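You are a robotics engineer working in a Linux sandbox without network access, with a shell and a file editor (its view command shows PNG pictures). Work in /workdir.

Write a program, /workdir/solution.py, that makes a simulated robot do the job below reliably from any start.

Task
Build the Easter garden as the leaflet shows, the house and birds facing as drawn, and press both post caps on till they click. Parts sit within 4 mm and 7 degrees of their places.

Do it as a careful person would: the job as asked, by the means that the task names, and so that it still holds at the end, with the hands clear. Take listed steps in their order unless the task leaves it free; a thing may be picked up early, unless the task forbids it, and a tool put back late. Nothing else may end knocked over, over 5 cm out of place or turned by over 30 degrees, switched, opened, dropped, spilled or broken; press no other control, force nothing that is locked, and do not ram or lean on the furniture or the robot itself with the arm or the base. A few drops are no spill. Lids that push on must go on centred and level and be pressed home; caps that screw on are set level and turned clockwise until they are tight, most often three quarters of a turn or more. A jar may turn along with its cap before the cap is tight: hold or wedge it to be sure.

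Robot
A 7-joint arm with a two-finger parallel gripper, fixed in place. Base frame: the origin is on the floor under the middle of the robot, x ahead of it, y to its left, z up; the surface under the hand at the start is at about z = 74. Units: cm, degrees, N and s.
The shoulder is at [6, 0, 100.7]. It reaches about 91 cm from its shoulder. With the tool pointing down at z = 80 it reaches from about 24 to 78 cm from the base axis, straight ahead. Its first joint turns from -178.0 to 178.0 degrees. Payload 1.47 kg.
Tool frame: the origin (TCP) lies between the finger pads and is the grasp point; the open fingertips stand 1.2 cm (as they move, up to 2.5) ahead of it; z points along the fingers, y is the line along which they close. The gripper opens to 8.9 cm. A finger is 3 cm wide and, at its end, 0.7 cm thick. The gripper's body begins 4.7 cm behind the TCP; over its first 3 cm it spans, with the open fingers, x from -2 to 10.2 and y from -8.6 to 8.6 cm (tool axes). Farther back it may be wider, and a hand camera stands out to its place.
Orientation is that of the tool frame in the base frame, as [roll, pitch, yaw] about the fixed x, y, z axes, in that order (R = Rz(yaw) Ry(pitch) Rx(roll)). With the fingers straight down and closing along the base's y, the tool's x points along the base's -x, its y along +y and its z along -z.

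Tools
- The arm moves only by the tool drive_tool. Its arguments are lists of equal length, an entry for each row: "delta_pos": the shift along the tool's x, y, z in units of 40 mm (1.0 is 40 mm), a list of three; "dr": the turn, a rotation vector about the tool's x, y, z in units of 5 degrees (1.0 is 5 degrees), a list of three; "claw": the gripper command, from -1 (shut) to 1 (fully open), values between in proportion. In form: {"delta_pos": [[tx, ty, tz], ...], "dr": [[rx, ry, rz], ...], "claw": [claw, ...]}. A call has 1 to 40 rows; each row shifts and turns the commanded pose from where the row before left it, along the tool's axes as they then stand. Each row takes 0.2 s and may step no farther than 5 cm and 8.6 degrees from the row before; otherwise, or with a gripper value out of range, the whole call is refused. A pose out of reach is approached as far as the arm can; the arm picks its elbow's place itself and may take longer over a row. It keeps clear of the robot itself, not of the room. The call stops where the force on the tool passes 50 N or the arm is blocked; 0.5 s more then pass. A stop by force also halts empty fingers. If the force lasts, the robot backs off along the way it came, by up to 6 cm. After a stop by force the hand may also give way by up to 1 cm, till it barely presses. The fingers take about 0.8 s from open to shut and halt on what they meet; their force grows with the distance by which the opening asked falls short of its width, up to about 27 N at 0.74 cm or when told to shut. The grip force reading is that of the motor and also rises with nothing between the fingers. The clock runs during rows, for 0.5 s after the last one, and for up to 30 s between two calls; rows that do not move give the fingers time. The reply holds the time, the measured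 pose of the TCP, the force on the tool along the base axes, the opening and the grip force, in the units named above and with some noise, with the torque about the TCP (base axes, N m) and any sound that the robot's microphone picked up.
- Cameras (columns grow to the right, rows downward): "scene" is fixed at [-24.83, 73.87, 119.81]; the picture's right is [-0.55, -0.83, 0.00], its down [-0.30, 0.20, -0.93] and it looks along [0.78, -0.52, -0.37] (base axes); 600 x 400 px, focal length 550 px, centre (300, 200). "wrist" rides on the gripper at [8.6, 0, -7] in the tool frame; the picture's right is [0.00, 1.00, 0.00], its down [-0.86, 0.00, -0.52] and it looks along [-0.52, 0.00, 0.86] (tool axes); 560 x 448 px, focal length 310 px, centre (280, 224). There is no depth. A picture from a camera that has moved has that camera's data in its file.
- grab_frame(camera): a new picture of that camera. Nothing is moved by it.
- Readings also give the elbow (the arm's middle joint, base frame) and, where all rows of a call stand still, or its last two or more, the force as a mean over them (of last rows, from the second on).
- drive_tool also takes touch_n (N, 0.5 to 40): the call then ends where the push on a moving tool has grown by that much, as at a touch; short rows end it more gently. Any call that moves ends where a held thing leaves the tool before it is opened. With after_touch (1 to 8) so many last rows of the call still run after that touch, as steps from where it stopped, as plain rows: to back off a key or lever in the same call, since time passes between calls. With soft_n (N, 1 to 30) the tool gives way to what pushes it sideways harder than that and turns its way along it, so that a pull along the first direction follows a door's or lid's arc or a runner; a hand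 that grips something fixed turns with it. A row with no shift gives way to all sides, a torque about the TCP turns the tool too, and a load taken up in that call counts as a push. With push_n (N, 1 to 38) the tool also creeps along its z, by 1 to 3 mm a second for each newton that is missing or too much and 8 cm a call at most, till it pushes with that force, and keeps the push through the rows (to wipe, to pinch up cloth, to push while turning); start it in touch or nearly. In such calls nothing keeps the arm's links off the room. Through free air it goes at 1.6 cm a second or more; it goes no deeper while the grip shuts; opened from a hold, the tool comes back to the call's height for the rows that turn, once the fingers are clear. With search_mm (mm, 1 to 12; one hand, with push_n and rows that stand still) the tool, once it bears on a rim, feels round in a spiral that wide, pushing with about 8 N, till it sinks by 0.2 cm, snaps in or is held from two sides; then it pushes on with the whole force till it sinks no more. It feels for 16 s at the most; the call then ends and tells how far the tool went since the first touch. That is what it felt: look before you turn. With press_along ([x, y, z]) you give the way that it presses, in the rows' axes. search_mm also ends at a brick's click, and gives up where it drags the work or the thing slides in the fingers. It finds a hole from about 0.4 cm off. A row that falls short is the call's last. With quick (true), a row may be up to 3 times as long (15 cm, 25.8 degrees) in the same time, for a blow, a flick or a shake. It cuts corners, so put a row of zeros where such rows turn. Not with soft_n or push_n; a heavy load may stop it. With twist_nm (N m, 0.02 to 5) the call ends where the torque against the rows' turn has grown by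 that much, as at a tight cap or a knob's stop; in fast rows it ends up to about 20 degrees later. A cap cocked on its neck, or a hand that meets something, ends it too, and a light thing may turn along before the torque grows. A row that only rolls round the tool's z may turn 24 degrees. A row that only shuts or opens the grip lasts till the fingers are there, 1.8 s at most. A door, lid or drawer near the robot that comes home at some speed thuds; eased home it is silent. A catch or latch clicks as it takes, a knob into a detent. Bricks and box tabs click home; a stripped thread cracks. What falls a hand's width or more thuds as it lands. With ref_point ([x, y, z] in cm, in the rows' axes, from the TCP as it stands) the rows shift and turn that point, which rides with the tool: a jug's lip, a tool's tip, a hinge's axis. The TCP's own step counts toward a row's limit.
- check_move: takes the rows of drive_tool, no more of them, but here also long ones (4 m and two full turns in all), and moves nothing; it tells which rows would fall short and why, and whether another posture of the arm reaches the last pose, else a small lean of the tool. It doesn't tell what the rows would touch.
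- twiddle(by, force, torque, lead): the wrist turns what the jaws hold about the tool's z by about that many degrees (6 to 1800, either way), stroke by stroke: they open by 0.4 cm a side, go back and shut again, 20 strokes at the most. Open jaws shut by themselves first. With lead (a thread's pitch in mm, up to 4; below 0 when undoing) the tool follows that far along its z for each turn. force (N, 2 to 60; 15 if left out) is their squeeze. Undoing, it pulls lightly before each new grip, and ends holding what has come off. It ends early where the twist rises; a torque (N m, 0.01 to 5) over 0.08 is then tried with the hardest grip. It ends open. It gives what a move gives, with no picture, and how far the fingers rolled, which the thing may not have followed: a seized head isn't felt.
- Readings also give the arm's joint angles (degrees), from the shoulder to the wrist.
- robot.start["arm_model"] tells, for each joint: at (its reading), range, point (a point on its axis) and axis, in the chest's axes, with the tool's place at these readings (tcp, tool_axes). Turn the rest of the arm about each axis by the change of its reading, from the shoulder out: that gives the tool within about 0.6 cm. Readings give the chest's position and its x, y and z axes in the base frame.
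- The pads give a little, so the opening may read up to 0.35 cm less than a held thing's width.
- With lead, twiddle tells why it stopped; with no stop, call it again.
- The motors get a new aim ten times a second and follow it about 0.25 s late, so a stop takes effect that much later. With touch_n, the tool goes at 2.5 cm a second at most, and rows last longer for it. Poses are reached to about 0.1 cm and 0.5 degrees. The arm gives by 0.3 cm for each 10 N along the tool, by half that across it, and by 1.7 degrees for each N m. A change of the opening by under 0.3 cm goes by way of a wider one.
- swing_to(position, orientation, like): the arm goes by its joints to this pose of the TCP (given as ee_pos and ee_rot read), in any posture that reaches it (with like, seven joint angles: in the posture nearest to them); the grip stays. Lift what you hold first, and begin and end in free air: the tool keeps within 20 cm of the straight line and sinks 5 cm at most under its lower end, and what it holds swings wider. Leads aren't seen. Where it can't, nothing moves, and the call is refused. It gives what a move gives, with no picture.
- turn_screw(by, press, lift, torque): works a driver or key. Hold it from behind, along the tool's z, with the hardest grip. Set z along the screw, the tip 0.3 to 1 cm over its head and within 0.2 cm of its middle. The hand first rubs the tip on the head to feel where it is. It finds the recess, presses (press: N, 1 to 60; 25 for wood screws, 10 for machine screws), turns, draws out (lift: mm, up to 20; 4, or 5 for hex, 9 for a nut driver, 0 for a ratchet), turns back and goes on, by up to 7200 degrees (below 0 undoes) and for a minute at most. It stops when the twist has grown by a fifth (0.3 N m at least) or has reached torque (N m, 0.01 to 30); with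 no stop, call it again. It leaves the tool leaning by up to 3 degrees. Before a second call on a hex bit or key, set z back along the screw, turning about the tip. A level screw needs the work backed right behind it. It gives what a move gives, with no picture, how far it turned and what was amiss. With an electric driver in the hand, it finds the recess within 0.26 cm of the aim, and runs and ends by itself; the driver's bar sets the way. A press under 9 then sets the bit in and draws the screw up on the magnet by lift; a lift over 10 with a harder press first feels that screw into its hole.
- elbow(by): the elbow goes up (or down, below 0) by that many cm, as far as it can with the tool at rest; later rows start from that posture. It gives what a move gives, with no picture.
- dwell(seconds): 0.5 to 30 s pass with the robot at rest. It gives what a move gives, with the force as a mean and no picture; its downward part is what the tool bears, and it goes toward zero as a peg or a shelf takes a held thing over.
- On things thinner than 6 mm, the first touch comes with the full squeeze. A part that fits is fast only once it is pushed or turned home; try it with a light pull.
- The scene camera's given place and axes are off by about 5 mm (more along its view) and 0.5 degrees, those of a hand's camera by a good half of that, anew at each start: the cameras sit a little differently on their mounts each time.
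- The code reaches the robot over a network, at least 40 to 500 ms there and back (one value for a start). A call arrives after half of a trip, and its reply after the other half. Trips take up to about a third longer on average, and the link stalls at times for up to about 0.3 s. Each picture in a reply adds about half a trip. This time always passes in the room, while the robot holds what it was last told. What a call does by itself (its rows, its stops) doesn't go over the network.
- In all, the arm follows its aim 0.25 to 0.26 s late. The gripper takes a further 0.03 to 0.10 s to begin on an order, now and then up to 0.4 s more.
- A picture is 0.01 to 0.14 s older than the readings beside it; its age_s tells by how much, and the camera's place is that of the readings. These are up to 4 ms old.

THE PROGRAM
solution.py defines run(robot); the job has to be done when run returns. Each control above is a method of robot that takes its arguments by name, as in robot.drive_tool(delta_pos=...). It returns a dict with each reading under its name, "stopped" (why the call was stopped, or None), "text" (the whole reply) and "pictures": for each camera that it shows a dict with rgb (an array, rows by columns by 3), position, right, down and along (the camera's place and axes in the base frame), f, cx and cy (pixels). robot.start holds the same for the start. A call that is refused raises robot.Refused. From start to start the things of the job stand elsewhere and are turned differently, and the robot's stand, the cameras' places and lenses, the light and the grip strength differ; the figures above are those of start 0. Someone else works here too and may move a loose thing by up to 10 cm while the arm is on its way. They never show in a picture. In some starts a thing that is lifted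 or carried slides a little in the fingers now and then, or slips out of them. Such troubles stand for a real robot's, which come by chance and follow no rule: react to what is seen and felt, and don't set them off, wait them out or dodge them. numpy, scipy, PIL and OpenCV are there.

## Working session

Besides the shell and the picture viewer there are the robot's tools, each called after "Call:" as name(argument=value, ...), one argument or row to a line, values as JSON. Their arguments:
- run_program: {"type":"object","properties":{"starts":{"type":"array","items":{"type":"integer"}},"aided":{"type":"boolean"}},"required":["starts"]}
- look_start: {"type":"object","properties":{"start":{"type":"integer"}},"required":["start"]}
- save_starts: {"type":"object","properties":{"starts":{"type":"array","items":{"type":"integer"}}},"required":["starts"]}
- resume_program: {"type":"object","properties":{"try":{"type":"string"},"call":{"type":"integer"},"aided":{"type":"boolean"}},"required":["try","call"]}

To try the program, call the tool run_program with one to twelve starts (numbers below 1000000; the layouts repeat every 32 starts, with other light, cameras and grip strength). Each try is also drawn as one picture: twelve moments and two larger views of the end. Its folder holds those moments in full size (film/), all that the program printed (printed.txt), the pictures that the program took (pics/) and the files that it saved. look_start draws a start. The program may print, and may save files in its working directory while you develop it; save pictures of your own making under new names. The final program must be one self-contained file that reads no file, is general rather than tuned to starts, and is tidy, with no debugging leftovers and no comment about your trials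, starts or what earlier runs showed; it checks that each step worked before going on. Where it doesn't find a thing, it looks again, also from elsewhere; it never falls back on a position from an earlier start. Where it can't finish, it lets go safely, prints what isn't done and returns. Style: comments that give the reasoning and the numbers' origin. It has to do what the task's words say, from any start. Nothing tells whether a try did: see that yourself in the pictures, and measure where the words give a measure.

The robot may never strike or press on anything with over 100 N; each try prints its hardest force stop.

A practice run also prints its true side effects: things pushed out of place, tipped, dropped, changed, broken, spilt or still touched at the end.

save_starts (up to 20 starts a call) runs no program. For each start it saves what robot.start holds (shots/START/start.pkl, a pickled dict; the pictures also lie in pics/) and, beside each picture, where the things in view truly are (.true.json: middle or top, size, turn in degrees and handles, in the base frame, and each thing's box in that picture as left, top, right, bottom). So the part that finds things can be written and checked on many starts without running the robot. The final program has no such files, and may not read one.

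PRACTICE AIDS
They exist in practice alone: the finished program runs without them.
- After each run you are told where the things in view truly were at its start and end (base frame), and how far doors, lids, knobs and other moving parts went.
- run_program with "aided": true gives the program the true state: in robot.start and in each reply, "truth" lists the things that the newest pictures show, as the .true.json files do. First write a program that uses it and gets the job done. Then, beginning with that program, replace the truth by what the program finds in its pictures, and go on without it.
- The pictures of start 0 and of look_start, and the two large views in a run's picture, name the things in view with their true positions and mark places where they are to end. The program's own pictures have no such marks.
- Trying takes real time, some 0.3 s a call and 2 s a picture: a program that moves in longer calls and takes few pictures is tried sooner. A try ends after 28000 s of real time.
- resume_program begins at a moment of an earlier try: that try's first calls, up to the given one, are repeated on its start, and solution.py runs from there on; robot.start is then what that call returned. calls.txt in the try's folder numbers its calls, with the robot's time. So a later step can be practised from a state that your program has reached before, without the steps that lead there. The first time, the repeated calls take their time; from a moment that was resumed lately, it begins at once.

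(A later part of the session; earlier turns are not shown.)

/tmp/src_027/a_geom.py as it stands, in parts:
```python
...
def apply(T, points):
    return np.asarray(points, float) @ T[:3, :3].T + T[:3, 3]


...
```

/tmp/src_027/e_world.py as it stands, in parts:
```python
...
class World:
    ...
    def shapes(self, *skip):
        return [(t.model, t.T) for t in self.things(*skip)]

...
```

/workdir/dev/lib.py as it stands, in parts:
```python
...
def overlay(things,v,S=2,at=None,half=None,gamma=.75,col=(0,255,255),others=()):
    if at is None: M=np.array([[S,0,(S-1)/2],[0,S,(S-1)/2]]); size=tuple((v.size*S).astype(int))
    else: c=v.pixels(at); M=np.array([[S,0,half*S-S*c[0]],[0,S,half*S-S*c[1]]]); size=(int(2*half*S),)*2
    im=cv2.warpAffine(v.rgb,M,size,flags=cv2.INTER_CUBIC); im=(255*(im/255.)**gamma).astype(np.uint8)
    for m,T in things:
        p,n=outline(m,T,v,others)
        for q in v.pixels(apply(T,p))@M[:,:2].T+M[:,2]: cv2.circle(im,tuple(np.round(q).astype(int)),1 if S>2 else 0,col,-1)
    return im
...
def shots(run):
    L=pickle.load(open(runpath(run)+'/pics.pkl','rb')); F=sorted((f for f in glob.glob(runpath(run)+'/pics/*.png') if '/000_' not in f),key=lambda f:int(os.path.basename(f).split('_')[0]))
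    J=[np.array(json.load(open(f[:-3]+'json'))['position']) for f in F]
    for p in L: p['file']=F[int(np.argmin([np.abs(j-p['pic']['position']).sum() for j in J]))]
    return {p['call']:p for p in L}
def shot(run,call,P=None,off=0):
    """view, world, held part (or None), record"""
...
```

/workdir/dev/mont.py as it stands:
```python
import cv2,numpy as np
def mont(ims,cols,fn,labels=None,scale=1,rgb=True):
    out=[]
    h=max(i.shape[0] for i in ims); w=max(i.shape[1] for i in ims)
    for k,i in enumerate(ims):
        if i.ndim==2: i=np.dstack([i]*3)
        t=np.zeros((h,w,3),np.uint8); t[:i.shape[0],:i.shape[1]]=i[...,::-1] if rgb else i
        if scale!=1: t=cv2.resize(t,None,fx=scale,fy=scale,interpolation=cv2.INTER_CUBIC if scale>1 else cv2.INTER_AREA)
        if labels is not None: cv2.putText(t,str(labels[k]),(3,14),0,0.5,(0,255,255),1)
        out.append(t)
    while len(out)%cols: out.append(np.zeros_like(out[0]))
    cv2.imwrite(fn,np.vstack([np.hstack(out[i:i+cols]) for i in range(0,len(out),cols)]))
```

Call:
run_program(
  starts=[32,33,34,36,38,39],
)

```text
start 32: the program ran to its end; ended at 2812 s after 1459 calls; force stops 0; side effects: none; picture: runs/027_start32/film.png
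truly, at the start (base frame, cm): fence picket middle [34.3, 60.5, 78.6], turned -45.0 degrees; fence picket middle [37.8, 56.9, 78.6], turned -45.0 degrees; fence picket middle [41.4, 53.4, 78.6], turned -45.0 degrees; fence picket middle [29.3, 55.5, 78.6], turned -45.0 degrees; fence picket middle [32.9, 52.0, 78.6], turned -45.0 degrees; fence picket middle [36.4, 48.4, 78.6], turned -45.0 degrees; fence post middle [25.8, 48.4, 78.0], turned -45.0 degrees; fence post middle [30.4, 43.8, 78.0], turned -45.0 degrees; fence rail middle [41.0, 24.0, 75.8], turned -45.0 degrees; hen house middle [64.6, -0.7, 78.0], turned 48.0 degrees; hen house roof middle [43.6, 9.4, 75.8], turned -44.0 degrees; wooden tulip middle [43.7, 15.3, 75.3], turned 45.0 degrees; wooden tulip middle [80.9, 27.0, 74.7], turned -96.0 degrees; wooden tulip middle [84.9, 15.1, 75.0], turned 133.0 degrees; wooden hen middle [53.9, 12.3, 77.7], turned 99.0 degrees; peg chick middle [51.4, -0.3, 76.7], turned -5.0 degrees
truly, at the end (base frame, cm): fence picket middle [27.5, 34.2, 75.7], turned 42.0 degrees; fence picket middle [51.9, 41.9, 77.5], turned 48.0 degrees; fence picket middle [54.5, 41.1, 76.8], turned 48.0 degrees; fence picket middle [20.2, 46.8, 74.8], turned 135.0 degrees; fence picket middle [33.2, 36.8, 74.8], turned 135.0 degrees; fence picket middle [32.2, 39.0, 74.8], turned -49.0 degrees; fence post middle [63.7, 30.3, 78.7], turned -134.0 degrees; fence post middle [46.5, 46.9, 78.7], turned 46.0 degrees; fence rail middle [41.0, 24.0, 75.8], turned -45.0 degrees; hen house middle [64.7, -0.7, 78.0], turned 48.0 degrees; hen house roof middle [43.4, 9.2, 75.7], turned -45.0 degrees; wooden tulip middle [43.7, 15.3, 75.3], turned 45.0 degrees; wooden tulip middle [80.9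, 27.0, 74.7], turned -96.0 degrees; wooden tulip middle [84.9, 15.1, 75.0], turned 133.0 degrees; wooden hen middle [53.9, 12.2, 77.7], turned 99.0 degrees; peg chick middle [51.4, -0.3, 76.7], turned -5.0 degrees
The post: it isn't where it was.
The post: it isn't where it was.
The picket: it sits too badly in the fingers.
The picket: it didn't go in.
The picket: the hand can't get at it.
The picket: it didn't go in.
The picket: it isn't where it was.
The picket: the hand can't get at it.
The picket: it didn't go in.
The picket: it isn't where it was.
The picket: its pose stays unclear.
The picket: its pose stays unclear.
The picket: it isn't where it was.
The picket: it isn't where it was.
The picket: its pose stays unclear.
The picket: its pose stays unclear.
The picket: the fingers didn't get it.
The picket: it isn't where it was.
The picket: the fingers didn't get it.
The picket: its pose stays unclear.
The picket: it isn't where it was.
The picket: it isn't where it was.
The picket: it didn't go in.
The picket: it isn't where it was.
The picket: the hand can't get at it.
The picket: it isn't where it was.
The picket: it isn't where it was.
The picket: it isn't where it was.
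The picket: the fingers didn't get it.
Not done: picket, picket, picket, picket, rail, cap, cap, house, roof, red tulip, pink tulip, purple tulip, hen, chick, chick, egg.

start 33: the program ran to its end; ended at 1480 s after 739 calls; force stops 0; side effects: none; picture: runs/027_start33/film.png
truly, at the start (base frame, cm): fence picket middle [57.0, 13.5, 78.6], turned -90.0 degrees; fence picket middle [57.0, 8.5, 78.6], turned -90.0 degrees; fence picket middle [57.0, 3.5, 78.6], turned -90.0 degrees; fence picket middle [50.0, 13.5, 78.6], turned -90.0 degrees; fence picket middle [50.0, 8.5, 78.6], turned -90.0 degrees; fence picket middle [50.0, 3.5, 78.6], turned -90.0 degrees; fence post middle [42.5, 11.0, 78.0], turned -90.0 degrees; fence post middle [42.5, 4.5, 78.0], turned -90.0 degrees; fence rail middle [36.0, -17.0, 75.8], turned -90.0 degrees; hen house middle [39.2, -44.1, 77.6], turned -14.0 degrees; hen house roof middle [30.7, -37.2, 76.0], turned -72.0 degrees; wooden tulip middle [49.3, -55.0, 75.3], turned -91.0 degrees; wooden tulip middle [60.2, -43.1, 75.3], turned 19.0 degrees; wooden tulip middle [29.7, -31.4, 75.0], turned -121.0 degrees; wooden hen middle [40.2, -28.0, 77.7], turned 76.0 degrees; peg chick middle [43.7, -52.1, 77.3], turned -60.0 degrees
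truly, at the end (base frame, cm): fence picket middle [56.6, -25.5, 79.3], turned 90.0 degrees; fence picket middle [56.6, -22.1, 79.3], turned 90.0 degrees; fence picket middle [56.6, -18.7, 79.3], turned 90.0 degrees; fence picket middle [56.6, -15.3, 79.3], turned 90.0 degrees; fence picket middle [56.6, -11.9, 79.3], turned 90.0 degrees; fence picket middle [56.6, -8.5, 79.3], turned 90.0 degrees; fence post middle [56.6, -29.0, 78.7], turned -90.0 degrees; fence post middle [56.6, -5.0, 78.7], turned 180.0 degrees; fence rail middle [56.6, -17.0, 80.6], turned -90.0 degrees; hen house middle [51.2, -7.8, 78.9], turned -90.0 degrees; hen house roof middle [51.1, -7.8, 82.6], turned -90.0 degrees; wooden tulip middle [52.2, -21.8, 79.0], turned 155.0 degrees; wooden tulip middle [52.2, -25.2, 79.0], turned 157.0 degrees; wooden tulip middle [52.2, -28.4, 79.0], turned 155.0 degrees; wooden hen middle [51.2, -16.4, 78.6], turned -90.0 degrees; peg chick middle [46.0, -12.2, 78.2], turned -90.0 degrees
The garden is built, and both caps have clicked.

start 34: the program ran to its end; ended at 2531 s after 1371 calls; force stops 0; side effects: none; picture: runs/027_start34/film.png
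truly, at the start (base frame, cm): fence picket middle [23.7, 64.0, 78.6], turned -45.0 degrees; fence picket middle [27.2, 60.5, 78.6], turned -45.0 degrees; fence picket middle [30.8, 56.9, 78.6], turned -45.0 degrees; fence picket middle [18.7, 59.0, 78.6], turned -45.0 degrees; fence picket middle [22.3, 55.5, 78.6], turned -45.0 degrees; fence picket middle [25.8, 52.0, 78.6], turned -45.0 degrees; fence post middle [15.2, 52.0, 78.0], turned -45.0 degrees; fence post middle [19.8, 47.4, 78.0], turned -45.0 degrees; fence rail middle [30.4, 27.6, 75.8], turned -45.0 degrees; hen house middle [47.6, 18.5, 78.0], turned 132.0 degrees; hen house roof middle [46.6, 5.4, 76.0], turned -108.0 degrees; wooden tulip middle [37.1, 25.3, 75.3], turned -147.0 degrees; wooden tulip middle [70.8, 7.3, 74.7], turned 156.0 degrees; wooden tulip middle [73.5, 15.8, 75.1], turned -138.0 degrees; wooden hen middle [77.3, 31.3, 77.1], turned -178.0 degrees; peg chick middle [70.2, 26.8, 76.7], turned 144.0 degrees
truly, at the end (base frame, cm): fence picket middle [50.8, 35.9, 79.3], turned 134.0 degrees; fence picket middle [48.4, 38.3, 79.3], turned 134.0 degrees; fence picket middle [46.1, 40.7, 79.3], turned -46.0 degrees; fence picket middle [18.7, 59.0, 78.6], turned 135.0 degrees; fence picket middle [41.3, 45.6, 79.3], turned -45.0 degrees; fence picket middle [38.9, 48.0, 79.3], turned -46.0 degrees; fence post middle [53.2, 33.4, 78.7], turned -136.0 degrees; fence post middle [36.5, 50.5, 78.7], turned 44.0 degrees; fence rail middle [44.9, 41.9, 80.6], turned -46.0 degrees; hen house middle [34.6, 44.7, 78.9], turned -46.0 degrees; hen house roof middle [34.5, 44.7, 82.6], turned -46.0 degrees; wooden tulip middle [64.1, 24.6, 78.3], turned -75.0 degrees; wooden tulip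 middle [60.1, 28.3, 78.3], turned -122.0 degrees; wooden tulip middle [67.8, 20.5, 78.3], turned 117.0 degrees; wooden hen middle [55.0, 22.5, 77.9], turned -135.0 degrees; peg chick middle [33.9, 37.9, 78.2], turned -45.0 degrees
The cap: it doesn't stand in its place.
The picket needs a second look.
The picket: the hand can't get at it.
The picket: the hand can't get at it.
The picket: the fingers didn't get it.
Not done: picket, red tulip, pink tulip, purple tulip, hen.

start 36: the program ran to its end; ended at 1430 s after 784 calls; force stops 0; side effects: none; picture: runs/027_start36/film.png
truly, at the start (base frame, cm): fence picket middle [57.0, 13.5, 78.6], turned -90.0 degrees; fence picket middle [57.0, 8.5, 78.6], turned -90.0 degrees; fence picket middle [57.0, 3.5, 78.6], turned -90.0 degrees; fence picket middle [50.0, 13.5, 78.6], turned -90.0 degrees; fence picket middle [50.0, 8.5, 78.6], turned -90.0 degrees; fence picket middle [50.0, 3.5, 78.6], turned -90.0 degrees; fence post middle [42.5, 11.0, 78.0], turned -90.0 degrees; fence post middle [42.5, 4.5, 78.0], turned -90.0 degrees; fence rail middle [36.0, -17.0, 75.8], turned -90.0 degrees; hen house middle [29.3, -30.9, 78.0], turned -37.0 degrees; hen house roof middle [32.6, -49.4, 76.0], turned -146.0 degrees; wooden tulip middle [53.1, -45.8, 75.3], turned 21.0 degrees; wooden tulip middle [63.7, -48.4, 74.7], turned 167.0 degrees; wooden tulip middle [46.5, -44.0, 75.3], turned 22.0 degrees; wooden hen middle [48.4, -56.6, 77.1], turned -2.0 degrees; peg chick middle [65.9, -41.6, 76.7], turned 42.0 degrees
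truly, at the end (base frame, cm): fence picket middle [56.6, -25.5, 79.3], turned 90.0 degrees; fence picket middle [56.7, -22.1, 79.3], turned 90.0 degrees; fence picket middle [56.7, -18.7, 79.3], turned 90.0 degrees; fence picket middle [56.6, -15.3, 79.3], turned 90.0 degrees; fence picket middle [56.7, -11.9, 79.3], turned 90.0 degrees; fence picket middle [56.6, -8.5, 79.3], turned 90.0 degrees; fence post middle [56.7, -29.0, 78.7], turned -90.0 degrees; fence post middle [56.7, -5.0, 78.7], turned -90.0 degrees; fence rail middle [56.7, -17.0, 80.6], turned -90.0 degrees; hen house middle [51.3, -7.8, 78.9], turned -90.0 degrees; hen house roof middle [51.3, -7.8, 82.6], turned -90.0 degrees; wooden tulip middle [52.2, -21.8, 79.0], turned 141.0 degrees; wooden tulip middle [52.2, -25.1, 79.0], turned 140.0 degrees; wooden tulip middle [52.2, -28.4, 79.0], turned -179.0 degrees; wooden hen middle [51.2, -16.4, 78.6], turned -90.0 degrees; peg chick middle [46.1, -12.2, 78.2], turned -90.0 degrees
The house: the arm stopped: the held thing left the tool; the commanded pose is now the measured one.
Setting it down: it slipped out of the fingers.
The garden is built, and both caps have clicked.

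start 38: the program ran to its end; ended at 1483 s after 840 calls; force stops 0; side effects: none; picture: runs/027_start38/film.png
truly, at the start (base frame, cm): fence picket middle [27.2, 60.5, 78.6], turned -45.0 degrees; fence picket middle [30.8, 56.9, 78.6], turned -45.0 degrees; fence picket middle [34.3, 53.4, 78.6], turned -45.0 degrees; fence picket middle [22.3, 55.5, 78.6], turned -45.0 degrees; fence picket middle [25.8, 52.0, 78.6], turned -45.0 degrees; fence picket middle [29.3, 48.4, 78.6], turned -45.0 degrees; fence post middle [18.7, 48.4, 78.0], turned -45.0 degrees; fence post middle [23.3, 43.8, 78.0], turned -45.0 degrees; fence rail middle [33.9, 24.0, 75.8], turned -45.0 degrees; hen house middle [55.4, -4.5, 78.0], turned 28.0 degrees; hen house roof middle [65.6, 0.8, 76.0], turned 90.0 degrees; wooden tulip middle [57.1, 9.3, 75.3], turned -42.0 degrees; wooden tulip middle [53.5, 5.3, 75.3], turned -162.0 degrees; wooden tulip middle [73.9, 28.7, 74.7], turned 13.0 degrees; wooden hen middle [83.6, 22.2, 77.1], turned 83.0 degrees; peg chick middle [37.3, 12.7, 77.3], turned 24.0 degrees
truly, at the end (base frame, cm): fence picket middle [54.5, 32.6, 79.3], turned 135.0 degrees; fence picket middle [52.1, 35.0, 79.3], turned 135.0 degrees; fence picket middle [49.7, 37.4, 79.3], turned 135.0 degrees; fence picket middle [47.3, 39.8, 79.3], turned 135.0 degrees; fence picket middle [44.9, 42.2, 79.3], turned -45.0 degrees; fence picket middle [42.5, 44.6, 79.3], turned -45.0 degrees; fence post middle [57.0, 30.1, 78.7], turned -45.0 degrees; fence post middle [40.0, 47.1, 78.7], turned 45.0 degrees; fence rail middle [48.5, 38.6, 80.6], turned -45.0 degrees; hen house middle [38.2, 41.3, 78.9], turned -45.0 degrees; hen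 house roof middle [38.2, 41.3, 82.6], turned 135.0 degrees; wooden tulip middle [48.8, 32.1, 79.0], turned 144.0 degrees; wooden tulip middle [51.1, 29.8, 79.0], turned -152.0 degrees; wooden tulip middle [53.5, 27.4, 79.0], turned -164.0 degrees; wooden hen middle [44.3, 35.2, 78.6], turned -45.0 degrees; peg chick middle [43.6, 28.8, 78.2], turned -44.0 degrees
The picket: the arm stopped: the held thing left the tool; the commanded pose is now the measured one.
Setting it down: it slipped out of the fingers.
The hen: the arm stopped: the held thing left the tool; the commanded pose is now the measured one.
Setting it down: it slipped out of the fingers.
The garden is built, and both caps have clicked.

start 39: the program ran to its end; ended at 1335 s after 758 calls; force stops 0; side effects: none; picture: runs/027_start39/film.png
truly, at the start (base frame, cm): fence picket middle [27.2, 60.5, 78.6], turned -45.0 degrees; fence picket middle [30.8, 56.9, 78.6], turned -45.0 degrees; fence picket middle [34.3, 53.4, 78.6], turned -45.0 degrees; fence picket middle [22.3, 55.5, 78.6], turned -45.0 degrees; fence picket middle [25.8, 52.0, 78.6], turned -45.0 degrees; fence picket middle [29.3, 48.4, 78.6], turned -45.0 degrees; fence post middle [18.7, 48.4, 78.0], turned -45.0 degrees; fence post middle [23.3, 43.8, 78.0], turned -45.0 degrees; fence rail middle [33.9, 24.0, 75.8], turned -45.0 degrees; hen house middle [47.9, 10.8, 78.0], turned -168.0 degrees; hen house roof middle [63.0, -0.6, 76.0], turned -109.0 degrees; wooden tulip middle [56.5, 3.6, 75.3], turned -19.0 degrees; wooden tulip middle [48.1, -3.9, 74.7], turned 81.0 degrees; wooden tulip middle [77.3, 25.4, 74.7], turned -115.0 degrees; wooden hen middle [81.4, 14.6, 77.1], turned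 -97.0 degrees; peg chick middle [78.1, 8.0, 76.7], turned -114.0 degrees
truly, at the end (base frame, cm): fence picket middle [54.5, 32.5, 79.3], turned 135.0 degrees; fence picket middle [52.1, 34.9, 79.3], turned 135.0 degrees; fence picket middle [49.7, 37.3, 79.3], turned 135.0 degrees; fence picket middle [47.3, 39.8, 79.3], turned 135.0 degrees; fence picket middle [44.9, 42.1, 79.3], turned -45.0 degrees; fence picket middle [42.5, 44.6, 79.3], turned -45.0 degrees; fence post middle [56.9, 30.0, 78.7], turned -45.0 degrees; fence post middle [40.0, 47.1, 78.7], turned -46.0 degrees; fence rail middle [48.5, 38.5, 80.6], turned -45.0 degrees; hen house middle [38.2, 41.2, 78.9], turned -45.0 degrees; hen house roof middle [38.2, 41.2, 82.6], turned -45.0 degrees; wooden tulip middle [48.7, 32.1, 79.0], turned -160.0 degrees; wooden tulip middle [51.2, 29.6, 79.0], turned 120.0 degrees; wooden tulip middle [53.4, 27.4, 79.0], turned -157.0 degrees; wooden hen middle [44.2, 35.2, 78.6], turned -44.0 degrees; peg chick middle [43.5, 28.8, 78.2], turned -46.0 degrees
The picket: it didn't go in.
The garden is built, and both caps have clicked.
```

View /workdir/runs/027_start32/film.png

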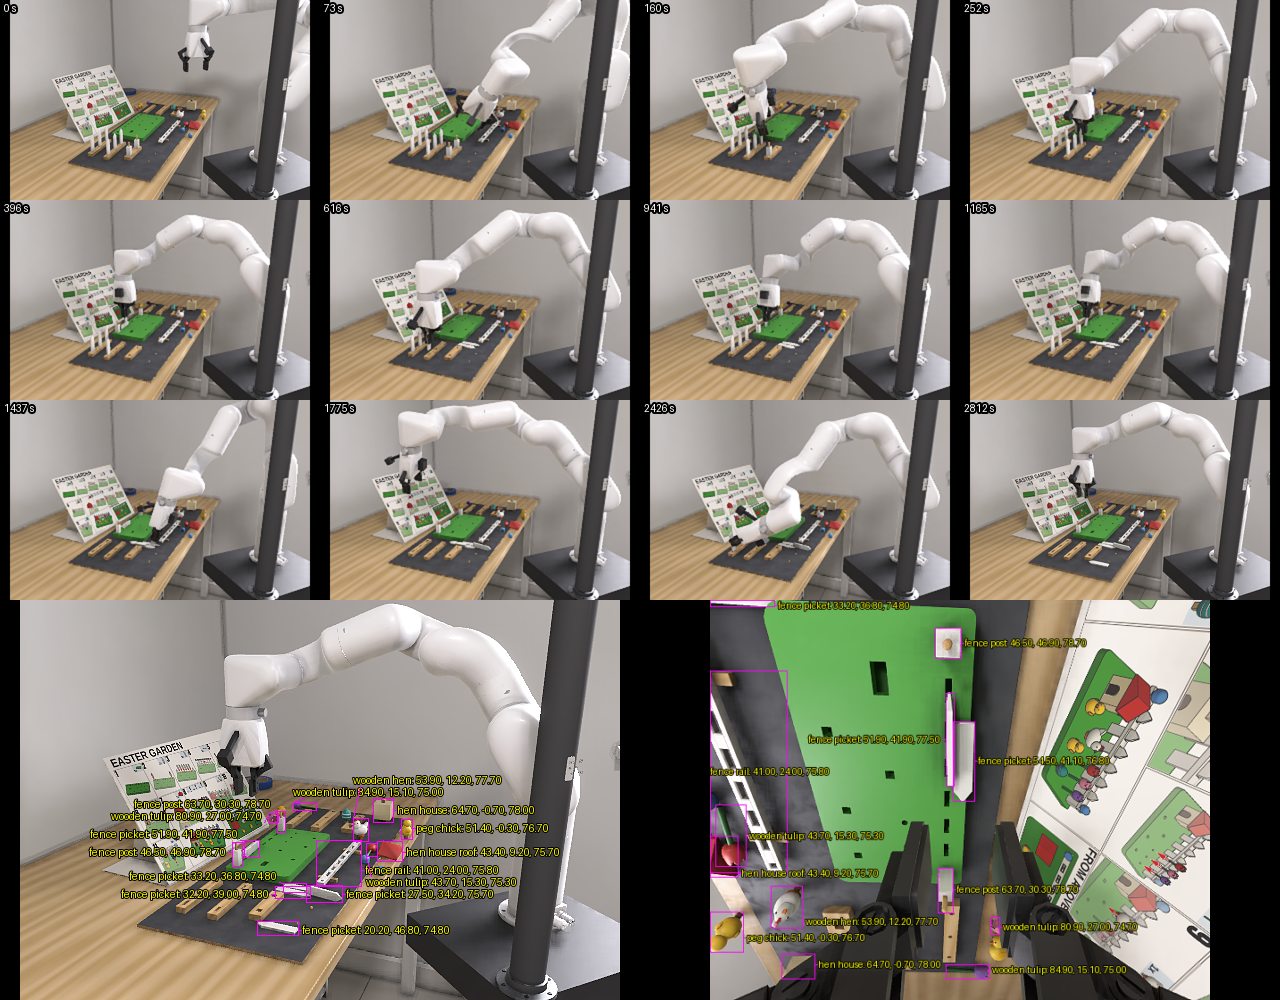

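```bash
cd /workdir; python3 -W ignore dev/sumlog.py 27s32 | cut -c1-330 | head -24; python3 -W ignore dev/sumlog.py 27s34 | cut -c1-400 | head -22
```

```text
## 27s32

24/99s 0 post#0 [plate c0.0 w1.60 l0/0] !!last_look it isn't where it was
28/112s 0 post#1 [plate c0.3 w1.60 l0/0] R(0.02,-0.08,-0.34;2,s0)r. hs:False R(0.29,-0.04,0.10;-2,s0).^..
74/189s 1 post#0 [plate c0.0 w1.60 l0/0] !!last_look it isn't where it was
79/195s 1 post#1 [plate c0.3 w1.60 l1/3]rr. hs:False R(0.48,-0.06,0.16;2,s-0).^. hs:True^
127/267s 2 picket#0 [plate c0.0 w0.50 l0/0] R(-0.86,0.00,-1.02;-13,s-0) replan now !!replan it sits too badly in the fingers recover holdingr
151/295s 2 picket#1 [plate c0.0 w0.50 l0/0] R(-0.69,-0.02,-0.16;-10,s0) replan now R(0.71,-0.05,0.18;11,s0).
181/334s 3 picket#0 [plate c0.0 w0.50 l0/0] R(0.12,-0.17,0.11;0,s-0) R(0.66,-0.04,0.69;10,s0). R(-0.80,-0.05,0.02;-8,s-1)........r........ !!insert it didn't go in recover holdingr
253/464s 3 picket#1 [none] [R mat c0.1 w0.50 l0/0]
281/500s 3 picket#2 identify -> picket NONE search picket [none] [R mat c18.1 w0.92 l10/51]
321/544s 3 picket#3 [none] [none] make_room picket !!make_room the hand can't get at it
328/558s 3 picket#4 [plate c0.0 w0.50 l0/0] R(-0.29,-0.01,-1.14;-3,s0) replan now R(0.30,-0.15,1.14;3,s-0)........ R(1.25,-0.05,-0.22;14,s0)r replan nowr.^. hs:True^.. hs:True^r. hs:True^. hs:True^. hs:True^. hs:True^..^r.. hs:True^. hs:True^.. hs:True^. hs:True^. hs:True^. hs:False !!insert it didn't go in recover holding R(0.1
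506/963s 3 picket#5 [none] [none] make_room picket clear_away picket [R mat c35.7 w2.83 l3/3] !!last_look it isn't where it was
529/1016s 3 picket#6 identify -> picket NONE search picket [none] [none] make_room picket clear_away picket [none] !!make_room the hand can't get at it
561/1080s 3 picket#7 [plate c0.0 w0.50 l0/0] R(-0.13,-0.17,-0.10;-0,s-0) R(1.09,-0.06,1.04;12,s-0)r replan nowr. hs:False R(0.69,0.01,-0.27;7,s0). hs:True^... hs:True^.^.^
624/1208s 4 picket#0 [plate c0.0 w0.50 l0/0] R(-0.13,-0.18,-0.10;-0,s0) R(0.57,0.00,1.40;6,s0). R(-0.42,0.01,-0.00;-3,s0)........r.....
686/1348s 5 picket#0 [plate c0.0 w0.50 l0/0] R(-0.30,0.01,-1.12;-5,s0) replan nowr. R(-0.70,0.04,-0.21;-11,s0)........r........ !!insert it didn't go in recover holdingr
751/1466s 5 picket#1 [holders c10.0 w0.50 l26/68] !!last_look it isn't where it was
772/1519s 5 picket#2 !!work_on its pose stays unclear
791/1548s 5 picket#3 identify -> picket NONE search picket !!work_on its pose stays unclear
816/1585s 5 picket#4 [none] [R mat c1.6 w2.21 l3/3] !!last_look it isn't where it was
825/1608s 5 picket#5 [none] [R mat c0.3 w0.50 l11/11] !!last_look it isn't where it was
835/1628s 5 picket#6 identify -> picket NONE search picket identify -> picket NONE search picket identify -> picket NONE search picket !!work_on its pose stays unclear
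## 27s34

23/86s 0 post#0 [plate c0.0 w1.60 l0/0]rr.
47/124s 1 post#0 [plate c0.0 w1.60 l0/0]rr.
72/155s 2 picket#0 [plate c0.0 w0.50 l0/0]rr.
97/186s 3 picket#0 [plate c0.0 w0.50 l0/0]rr.
119/213s 4 picket#0 [plate c0.0 w0.50 l0/0]rr. R(3.74,0.00,-0.41;23,s0)r replan now R(2.16,0.02,-1.17;14,s0) R(-1.85,-0.01,0.10;-9,s-0) replan nowr. R(0.74,0.05,-0.46;4,s-0).
165/277s 5 picket#0 [plate c0.0 w0.50 l0/0]rr.r...... hs:Falser.
210/343s 6 picket#0 [plate c0.0 w0.50 l0/0]rr.
234/374s 7 picket#0 [plate c0.0 w0.50 l0/0]rr.
260/401s 8 rail#0 [plate c1.2 w1.70 l0/0] R(-0.14,-0.01,0.20;-1,s0) replan nowr.
282/435s 9 cap#0 [plate c11.2 w2.02 l58/36] refrr........r........r....... standing -> cap None n1 [-0.  0.   standing -> cap None n2 [0. 0. 0.] !!work_on it doesn't stand in its place
371/635s 9 cap#1 identify -> cap NONE search cap [none] [R mat c0.3 w2.29 l8/8]
404/677s 9 cap#2 [plate c9.9 w2.02 l50/39]rr.
433/798s 10 cap#0 [plate c1.5 w2.02 l0/0]rr.
462/842s 11 house#0 [plate c0.0 w4.00 l0/0]rr.
498/891s 12 roof#0 [plate c0.3 w4.80 l0/0] R(-0.09,0.03,0.17;0,s-0)r.
525/930s 13 red tulip#0 [plate c4.3 w2.15 l46/37]rr.
554/970s 14 pink tulip#0 [plate c8.5 w2.15 l14/69]rr.
585/1067s 15 purple tulip#0 [plate c4.0 w2.15 l38/38]rr..
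617/1110s 16 hen#0 [holders c8.7 w2.60 l20/20] R(0.18,0.03,0.14;4,s0) replan nowr.^.^..
659/1186s 16 hen#1 [plate c0.6 w2.60 l0/0]rr.^.^
```

```bash
cd /workdir; head -60 runs/027_start32/log.txt | cut -c1-200; grep -h "get_bearings" runs/02[0-7]*/log.txt | cut -c1-170
```

```text
[  24    32]   track -> holders True [ 0.19 -0.9 ] -0.37
[  24    42]   identify -> roof [12.24 -8.96  0.45] tilt 9 yaw 1 sup 0.68 paint 1.8 area 110.4 merit 429.6
[  24    46]   identify -> house [34.23 -1.1   3.03] tilt 179 yaw -86 sup 0.71 paint 2.3 area 164.7 merit 728.8
[  24    55]   identify -> hen [17.5   0.77  3.08] tilt 0 yaw 145 sup 0.68 paint 1.7 area 65.2 merit 247.9
[  24    64]   identify -> chick [29.59 29.65  0.03] tilt 93 yaw -80 sup 0.65 paint 2.0 area 99.3 merit 396.6
[  24    68]   identify -> chick [ 24.57 -10.04   1.88] tilt 16 yaw -74 sup 0.68 paint 1.3 area 50.7 merit 170.0
[  24    80]   identify -> egg [28.39  8.14  2.2 ] tilt 0 yaw 24 sup 0.77 paint 0.3 area 70.3 merit 183.8
[  24    87]   identify -> cap [ 3.48 -5.16  0.36] tilt 82 yaw 135 sup 0.58 paint 1.8 area 31.4 merit 112.8
[  24    91]   identify -> cap [ -0.16 -10.08  -0.21] tilt 96 yaw -91 sup 0.63 paint 1.2 area 28.9 merit 90.5
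[  24    93]   identify -> red tulip [ 8.14 -4.65 -0.06] tilt 81 yaw 66 sup 0.80 paint 1.1 area 33.6 merit 117.4
[  24    96]   identify -> pink tulip [25.57 30.47 -0.55] tilt 67 yaw 149 sup 0.72 paint 1.1 area 74.8 merit 243.6
[  24    99]   identify -> purple tulip [37.34 24.97  0.  ] tilt 88 yaw -3 sup 0.72 paint 1.4 area 53.9 merit 192.9
[  24    99] get_bearings -> kit [41.51 23.81 74.54] mount [-0.28 -0.25 -0.03] leaflet [-2.8  29.09 -0.6 ] tilt 0 yaw -3
[  24    99] work_on ==== 0 post move 0
[  24   100]   plan -> to plate [-12.84  21.     0.87] tilt 0 yaw 90 cost 0.0 risk 0.0 w 1.60 open 2.4 lean 0/0 cam [-0.  1. -0.] [-1. -0. -0.] tcp [0.   0.   4.31]
[  28   112]       track -> holders True [0.31 0.22] 0.35
[  28   112]       SETBACK in last_look it isn't where it was
[  28   112]     SETBACK in pick it isn't where it was
[  28   112]   SETBACK in work_on it isn't where it was
[  28   112] work_on ==== 0 post move 1
[  35   119]   identify -> post [-22.25   6.11   2.6 ] tilt 0 yaw 89 sup 0.68 paint 1.9 area 19.2 merit 76.6
[  35   120]   plan -> to plate [-12.84  20.71   0.87] tilt 0 yaw -180 cost 0.3 risk 0.3 w 1.60 open 2.4 lean 0/0 cam [ 0.  1. -0.] [-1. -0. -0.] tcp [0.   0.   5.11]
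[  38   123]     last_look -> [-0.01  0.01  0.01]
[  42   128]   pick -> gap 1.61 of 1.6 off [0.01 0.   0.13]
[  47   134]     track -> plate True [-1.08 -0.28] 0.06
[  47   134]   regard -> True foot moved [ 0.02 -0.08 -0.34] turn(tool) [ 0.4  2.2 -0.3] spin 0.3
[  50   137]     regard -> True foot moved [ 0.01 -0.    0.03] turn(tool) [ 0.  -0.4 -0.1] spin 0.1
[  52   143]       . 3.5 F [0.3, 0.3, 1.4] gap 1.61 foot [-0.13  0.    0.56] 0.3 | row 26: TOUCH | 
[  53   146]       . 10.0 F [0.1, -0.3, 0.8] gap 1.61 foot [-0.12 -0.02  0.56] 0.2 | row 8: TOUCH | 
[  53   146]     sink -> aim [-0. -0.] -0.0 hover [0.  0.1 1.5] end [-0.12 -0.02  0.56] 0.2 F [ 0.1 -0.3  0.8]
[  55   149]     held_sideways -> False
[  57   152]     regard -> True foot moved [ 0.29 -0.04  0.1 ] turn(tool) [-0.1 -1.5 -0.1] spin 0.1
[  59   157]       . 3.5 F [2.4, -1.4, 0.5] gap 1.61 foot [-0.   -0.03  0.92] -0.3 | row 18: TOUCH | 
[  60   160]       . 3.5 F [2.3, -0.9, 0.8] gap 1.61 foot [ 0.03 -0.01  0.95] -0.2 | row 9: TOUCH | 
[  60   160]     sink -> aim [ 0. -0.] 0.0 hover [0.05 0.14 1.35] end [ 0.03 -0.01  0.95] -0.2 F [ 2.3 -0.9  0.8]
[  61   164]       . 7.0 F [2.0, -1.0, 1.2] gap 1.61 foot [-0.03 -0.06  0.89] -0.3 | row 13: TOUCH | 
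[  62   168]       . 7.0 F [1.7, -1.2, 0.3] gap 1.61 foot [ 0.   -0.04  0.91] -0.3 | row 13: TOUCH | 
[  62   168]     sink -> HARD aim [ 0.03 -0.01] -0.2 hover [ 0.03 -0.01  0.95] end [ 0.   -0.04  0.91] -0.3 F [ 1.7 -1.2  0.3]
[  65   172]       . 3.5 F [0.2, -0.1, -0.1] gap 1.61 foot [0.05 0.07 0.99] 0.2 | row 13: TOUCH | 
[  66   174]       . 3.5 F [0.1, -0.2, 0.9] gap 1.61 foot [-0.    0.15  0.99] 0.2 | row 6: TOUCH | 
[  66   174]     sink -> aim [-0.07  0.01] 0.0 hover [0.01 0.07 1.43] end [-0.    0.15  0.99] 0.2 F [ 0.1 -0.2  0.9]
[  69   184]       . 10.0 F [-1.9, -2.9, 7.9] gap 1.61 foot [-0.1  -0.14 -0.1 ] -0.2 |  | 
[  69   184]     sink -> aim [-0.1  -0.01] 0.0 hover [-0.26 -0.04  1.44] end [-0.1  -0.14 -0.1 ] -0.2 F [-1.9 -2.9  7.9]
[  70   185]   . F [-2.9, -1.0, 1.5] gap 1.61  |  | 
[  74   189]   standing -> post 0.05 n1 [-0.01  0.03  0.05] turn 0.1
[  74   189] work_on ==== 1 post move 0
[  74   191]   plan -> to plate [10.6  19.77  0.88] tilt 0 yaw -90 cost 0.0 risk 0.0 w 1.60 open 2.4 lean 0/0 cam [-0.  1. -0.] [ 1.  0. -0.] tcp [0.   0.   4.31]
[  79   195]       SETBACK in last_look it isn't where it was
[  79   195]     SETBACK in pick it isn't where it was
[  79   195]   SETBACK in work_on it isn't where it was
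[  79   195] work_on ==== 1 post move 1
[  86   202]   identify -> post [-28.76   5.99   2.59] tilt 3 yaw 87 sup 0.71 paint 1.7 area 19.6 merit 75.7
[  86   203]   plan -> to plate [10.67 19.76  0.88] tilt 0 yaw 0 cost 0.3 risk 0.3 w 1.60 open 2.4 lean 1/3 cam [ 0.1  1.  -0. ] [1. 0. 0.] tcp [-0.07  0.    4.81]
[  90   206]     last_look -> [-0.01  0.    0.01]
[  94   211]   pick -> gap 1.58 of 1.6 off [ 0.02  0.   -0.09]
[  99   216]     track -> plate True [ 1.25 -0.54] -0.29
[  99   216]   regard -> True foot moved [-0.01 -0.08 -0.01] turn(tool) [ 0.1  0.2 -0.3] spin 0.3
[ 102   218]       track -> plate True [0.07 0.02] 0.21
[ 102   218]     regard -> True foot moved [ 0.03 -0.06 -0.04] turn(tool) [0.7 1.3 0.3] spin -0.3
[ 105   226]       . 10.0 F [-0.5, -0.4, 1.1] gap 1.58 foot [-0.04  0.03  0.32] 0.1 | row 9: TOUCH | 
[  23    81] get_bearings -> kit [40.97 24.05 74.57] mount [0.01 0.06 0.15] leaflet [ 5.83 30.37 -0.6 ] tilt 0 yaw -3
[  24    75] get_bearings -> kit [30.98 -6.96 74.68] mount [ 0.16  0.01 -0.26] leaflet [-3.44 30.29 -0.6 ] tilt 0 yaw -0
[  23    77] get_bearings -> kit [35.99 -6.93 74.59] mount [-0.02 -0.07 -0.03] leaflet [-0.39 28.15 -0.6 ] tilt 0 yaw 1
[  24    75] get_bearings -> kit [ 35.94 -16.98  74.66] mount [-0.04  0.21 -0.39] leaflet [-2.6  31.61 -0.6 ] tilt 0 yaw 8
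[  24    83] get_bearings -> kit [ 30.95 -11.99  74.61] mount [-0.31 -0.06  0.48] leaflet [-6.31 30.97 -0.6 ] tilt 0 yaw -4
[  23    85] get_bearings -> kit [33.91 24.05 74.6 ] mount [-0.11 -0.1   0.07] leaflet [-11.82  28.11  -0.6 ] tilt 0 yaw 0
[  24    85] get_bearings -> kit [41.02 24.04 74.62] mount [ 0.12 -0.14 -0.04] leaflet [ 0.41 30.31 -0.6 ] tilt 0 yaw 4
[  36    93] get_bearings -> kit [35.96 -6.99 74.61] mount [ 0.02 -0.04 -0.44] leaflet [ 0.62 28.78 -0.6 ] tilt 0 yaw 3
[  23    83] get_bearings -> kit [23.29 34.68 74.61] mount [ 0.09 -0.24  0.06] leaflet [-9.4  31.29 -0.6 ] tilt 0 yaw -5
[  23    83] get_bearings -> kit [37.49 20.52 74.69] mount [-0.02  0.26  0.55] leaflet [-2.44 32.08 -0.6 ] tilt 0 yaw 4
[  24    90] get_bearings -> kit [33.95 31.12 74.59] mount [-0.01 -0.08  0.57] leaflet [ 0.86 32.06 -0.6 ] tilt 0 yaw -2
[  23    99] get_bearings -> kit [41.09 24.04 74.55] mount [-0.18  0.24 -0.02] leaflet [-4.65 31.09 -0.6 ] tilt 0 yaw -4
[  24    88] get_bearings -> kit [33.99 31.05 74.7 ] mount [-0.13 -0.02  0.01] leaflet [-4.91 30.2  -0.6 ] tilt 0 yaw -4
[  23    87] get_bearings -> kit [ 35.94 -21.94  74.61] mount [-0.03  0.19  0.3 ] leaflet [-5.57 31.44 -0.6 ] tilt 0 yaw 11
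[  23    89] get_bearings -> kit [33.94 31.14 74.61] mount [-0.1   0.02 -0.64] leaflet [-0.04 32.37 -0.6 ] tilt 0 yaw 1
[  24    88] get_bearings -> kit [ 31.01 -17.01  74.63] mount [-0.2   0.02  0.5 ] leaflet [ 2.79 31.74 -0.6 ] tilt 0 yaw 9
[  23    41] get_bearings -> kit [41.09 24.06 74.56] mount [-0.15  0.25 -0.04] leaflet [-4.72 31.1  -0.6 ] tilt 0 yaw -4
[  23    38] get_bearings -> kit [ 35.98 -17.    74.71] mount [-0.32 -0.02  0.37] leaflet [ 0.58 31.81 -0.6 ] tilt 0 yaw -4
[  24    99] get_bearings -> kit [41.51 23.81 74.54] mount [-0.28 -0.25 -0.03] leaflet [-2.8  29.09 -0.6 ] tilt 0 yaw -3
[  24    88] get_bearings -> kit [ 35.97 -16.98  74.61] mount [-0.03  0.17 -0.71] leaflet [-9.97 29.39 -0.6 ] tilt 0 yaw 2
[  23    86] get_bearings -> kit [30.36 27.54 74.55] mount [-0.1  -0.02  0.04] leaflet [ 0.32 28.94 -0.6 ] tilt 0 yaw 2
[  23    87] get_bearings -> kit [ 35.99 -16.9   74.72] mount [ 0.22  0.14 -0.35] leaflet [-2.02 30.29 -0.6 ] tilt 0 yaw -1
[  23    83] get_bearings -> kit [33.95 24.08 74.56] mount [-0.02  0.13 -0.07] leaflet [-8.65 29.63 -0.6 ] tilt 0 yaw 5
[  23    88] get_bearings -> kit [33.89 23.99 74.57] mount [ 0.05 -0.08 -0.17] leaflet [-9.47 30.25 -0.6 ] tilt 0 yaw 3
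```

```bash
cd /workdir/dev; cat > t74.py <<'E'
from lib import *
# run, calls, zoom: overlay of everything known, around the hand or whole
run=sys.argv[1]; P=shots(run); ims=[];lab=[]; S=float(sys.argv[3]); cols=int(sys.argv[4])
for k in eval(sys.argv[2]):
    if k not in P: k=min(P,key=lambda c:abs(c-k))
    v,W,part,p=shot(run,k,P)
    th=W.shapes(W.mat,W.leaflet) if W else []
    if part is not None: th.append((part.model,p['T']@p['held']))
    if S>1.5: ims.append(overlay(th,v,S,apply(p['T'],eval(sys.argv[5]) if len(sys.argv)>5 else (0,0,5)),200/S,gamma=.8))
    else: ims.append(overlay(th,v,S,gamma=.8))
    lab.append(str(k))
mont(ims,cols,'../v/a.png',lab)
E
OMP_NUM_THREADS=1 python3 -W ignore t74.py 27s32 "[3,6,8,10,28,34]" 1 3 && echo ok
```

```text
ok
```

```bash
cd /workdir; ls; ls dev; wc src/*.py
```

```text
__pycache__
dev
pics
runs
shots
solution.py
src
start0
v
base0.py
bench.py
bench2.py
both.sh
build.sh
cal0.py
cfg.py
ed.py
exp1.py
exp2.py
fing.py
hooks.py
lib.py
mc.py
mk.sh
mock.py
mont.py
old
pecks.py
runmock.sh
sf1.py
sf2.py
sf3.py
shapefit.py
sumlog.py
t1.py
t10.py
t11.py
t12.py
t13.py
t14.py
t15.py
t16.py
t17.py
t18.py
t19.py
t2.py
t20.py
t21.py
t22.py
t23.py
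t24.py
t25.py
t26.py
t27.py
t28.py
t29.py
t3.py
t30.py
t31.py
t32.py
t33.py
t34.py
t35.py
t36.py
t4.py
t40.py
t41.py
t42.py
t43.py
t44.py
t45.py
t46.py
t47.py
t48.py
t49.py
t5.py
t50.py
t51.py
t52.py
t53.py
t54.py
t55.py
t56.py
t57.py
t58.py
t59.py
t6.py
t60.py
t61.py
t62.py
t63.py
t64.py
t65.py
t66.py
t67.py
t68.py
t69.py
t7.py
t70.py
t71.py
t72.py
t73.py
t74.py
t8.py
t9.py
t_ins1.py
t_motion.py
t_survey.py
wrap.py
x_base.py
x_drop.py
x_swing.py
   160    831   6183 src/a_geom.py
   188   1417  10387 src/b_kit.py
    73    553   4172 src/c_kin.py
   186   1287  10188 src/d_vision.py
   386   3055  23226 src/e_find.py
   114    686   5744 src/e_world.py
    80    402   4010 src/f_arm.py
   338   2812  20184 src/g_plan.py
   222   1227  11039 src/h_scout.py
   272   1837  14707 src/i_fit.py
   329   2162  17447 src/j_job.py
  2348  16269 127287 total
```

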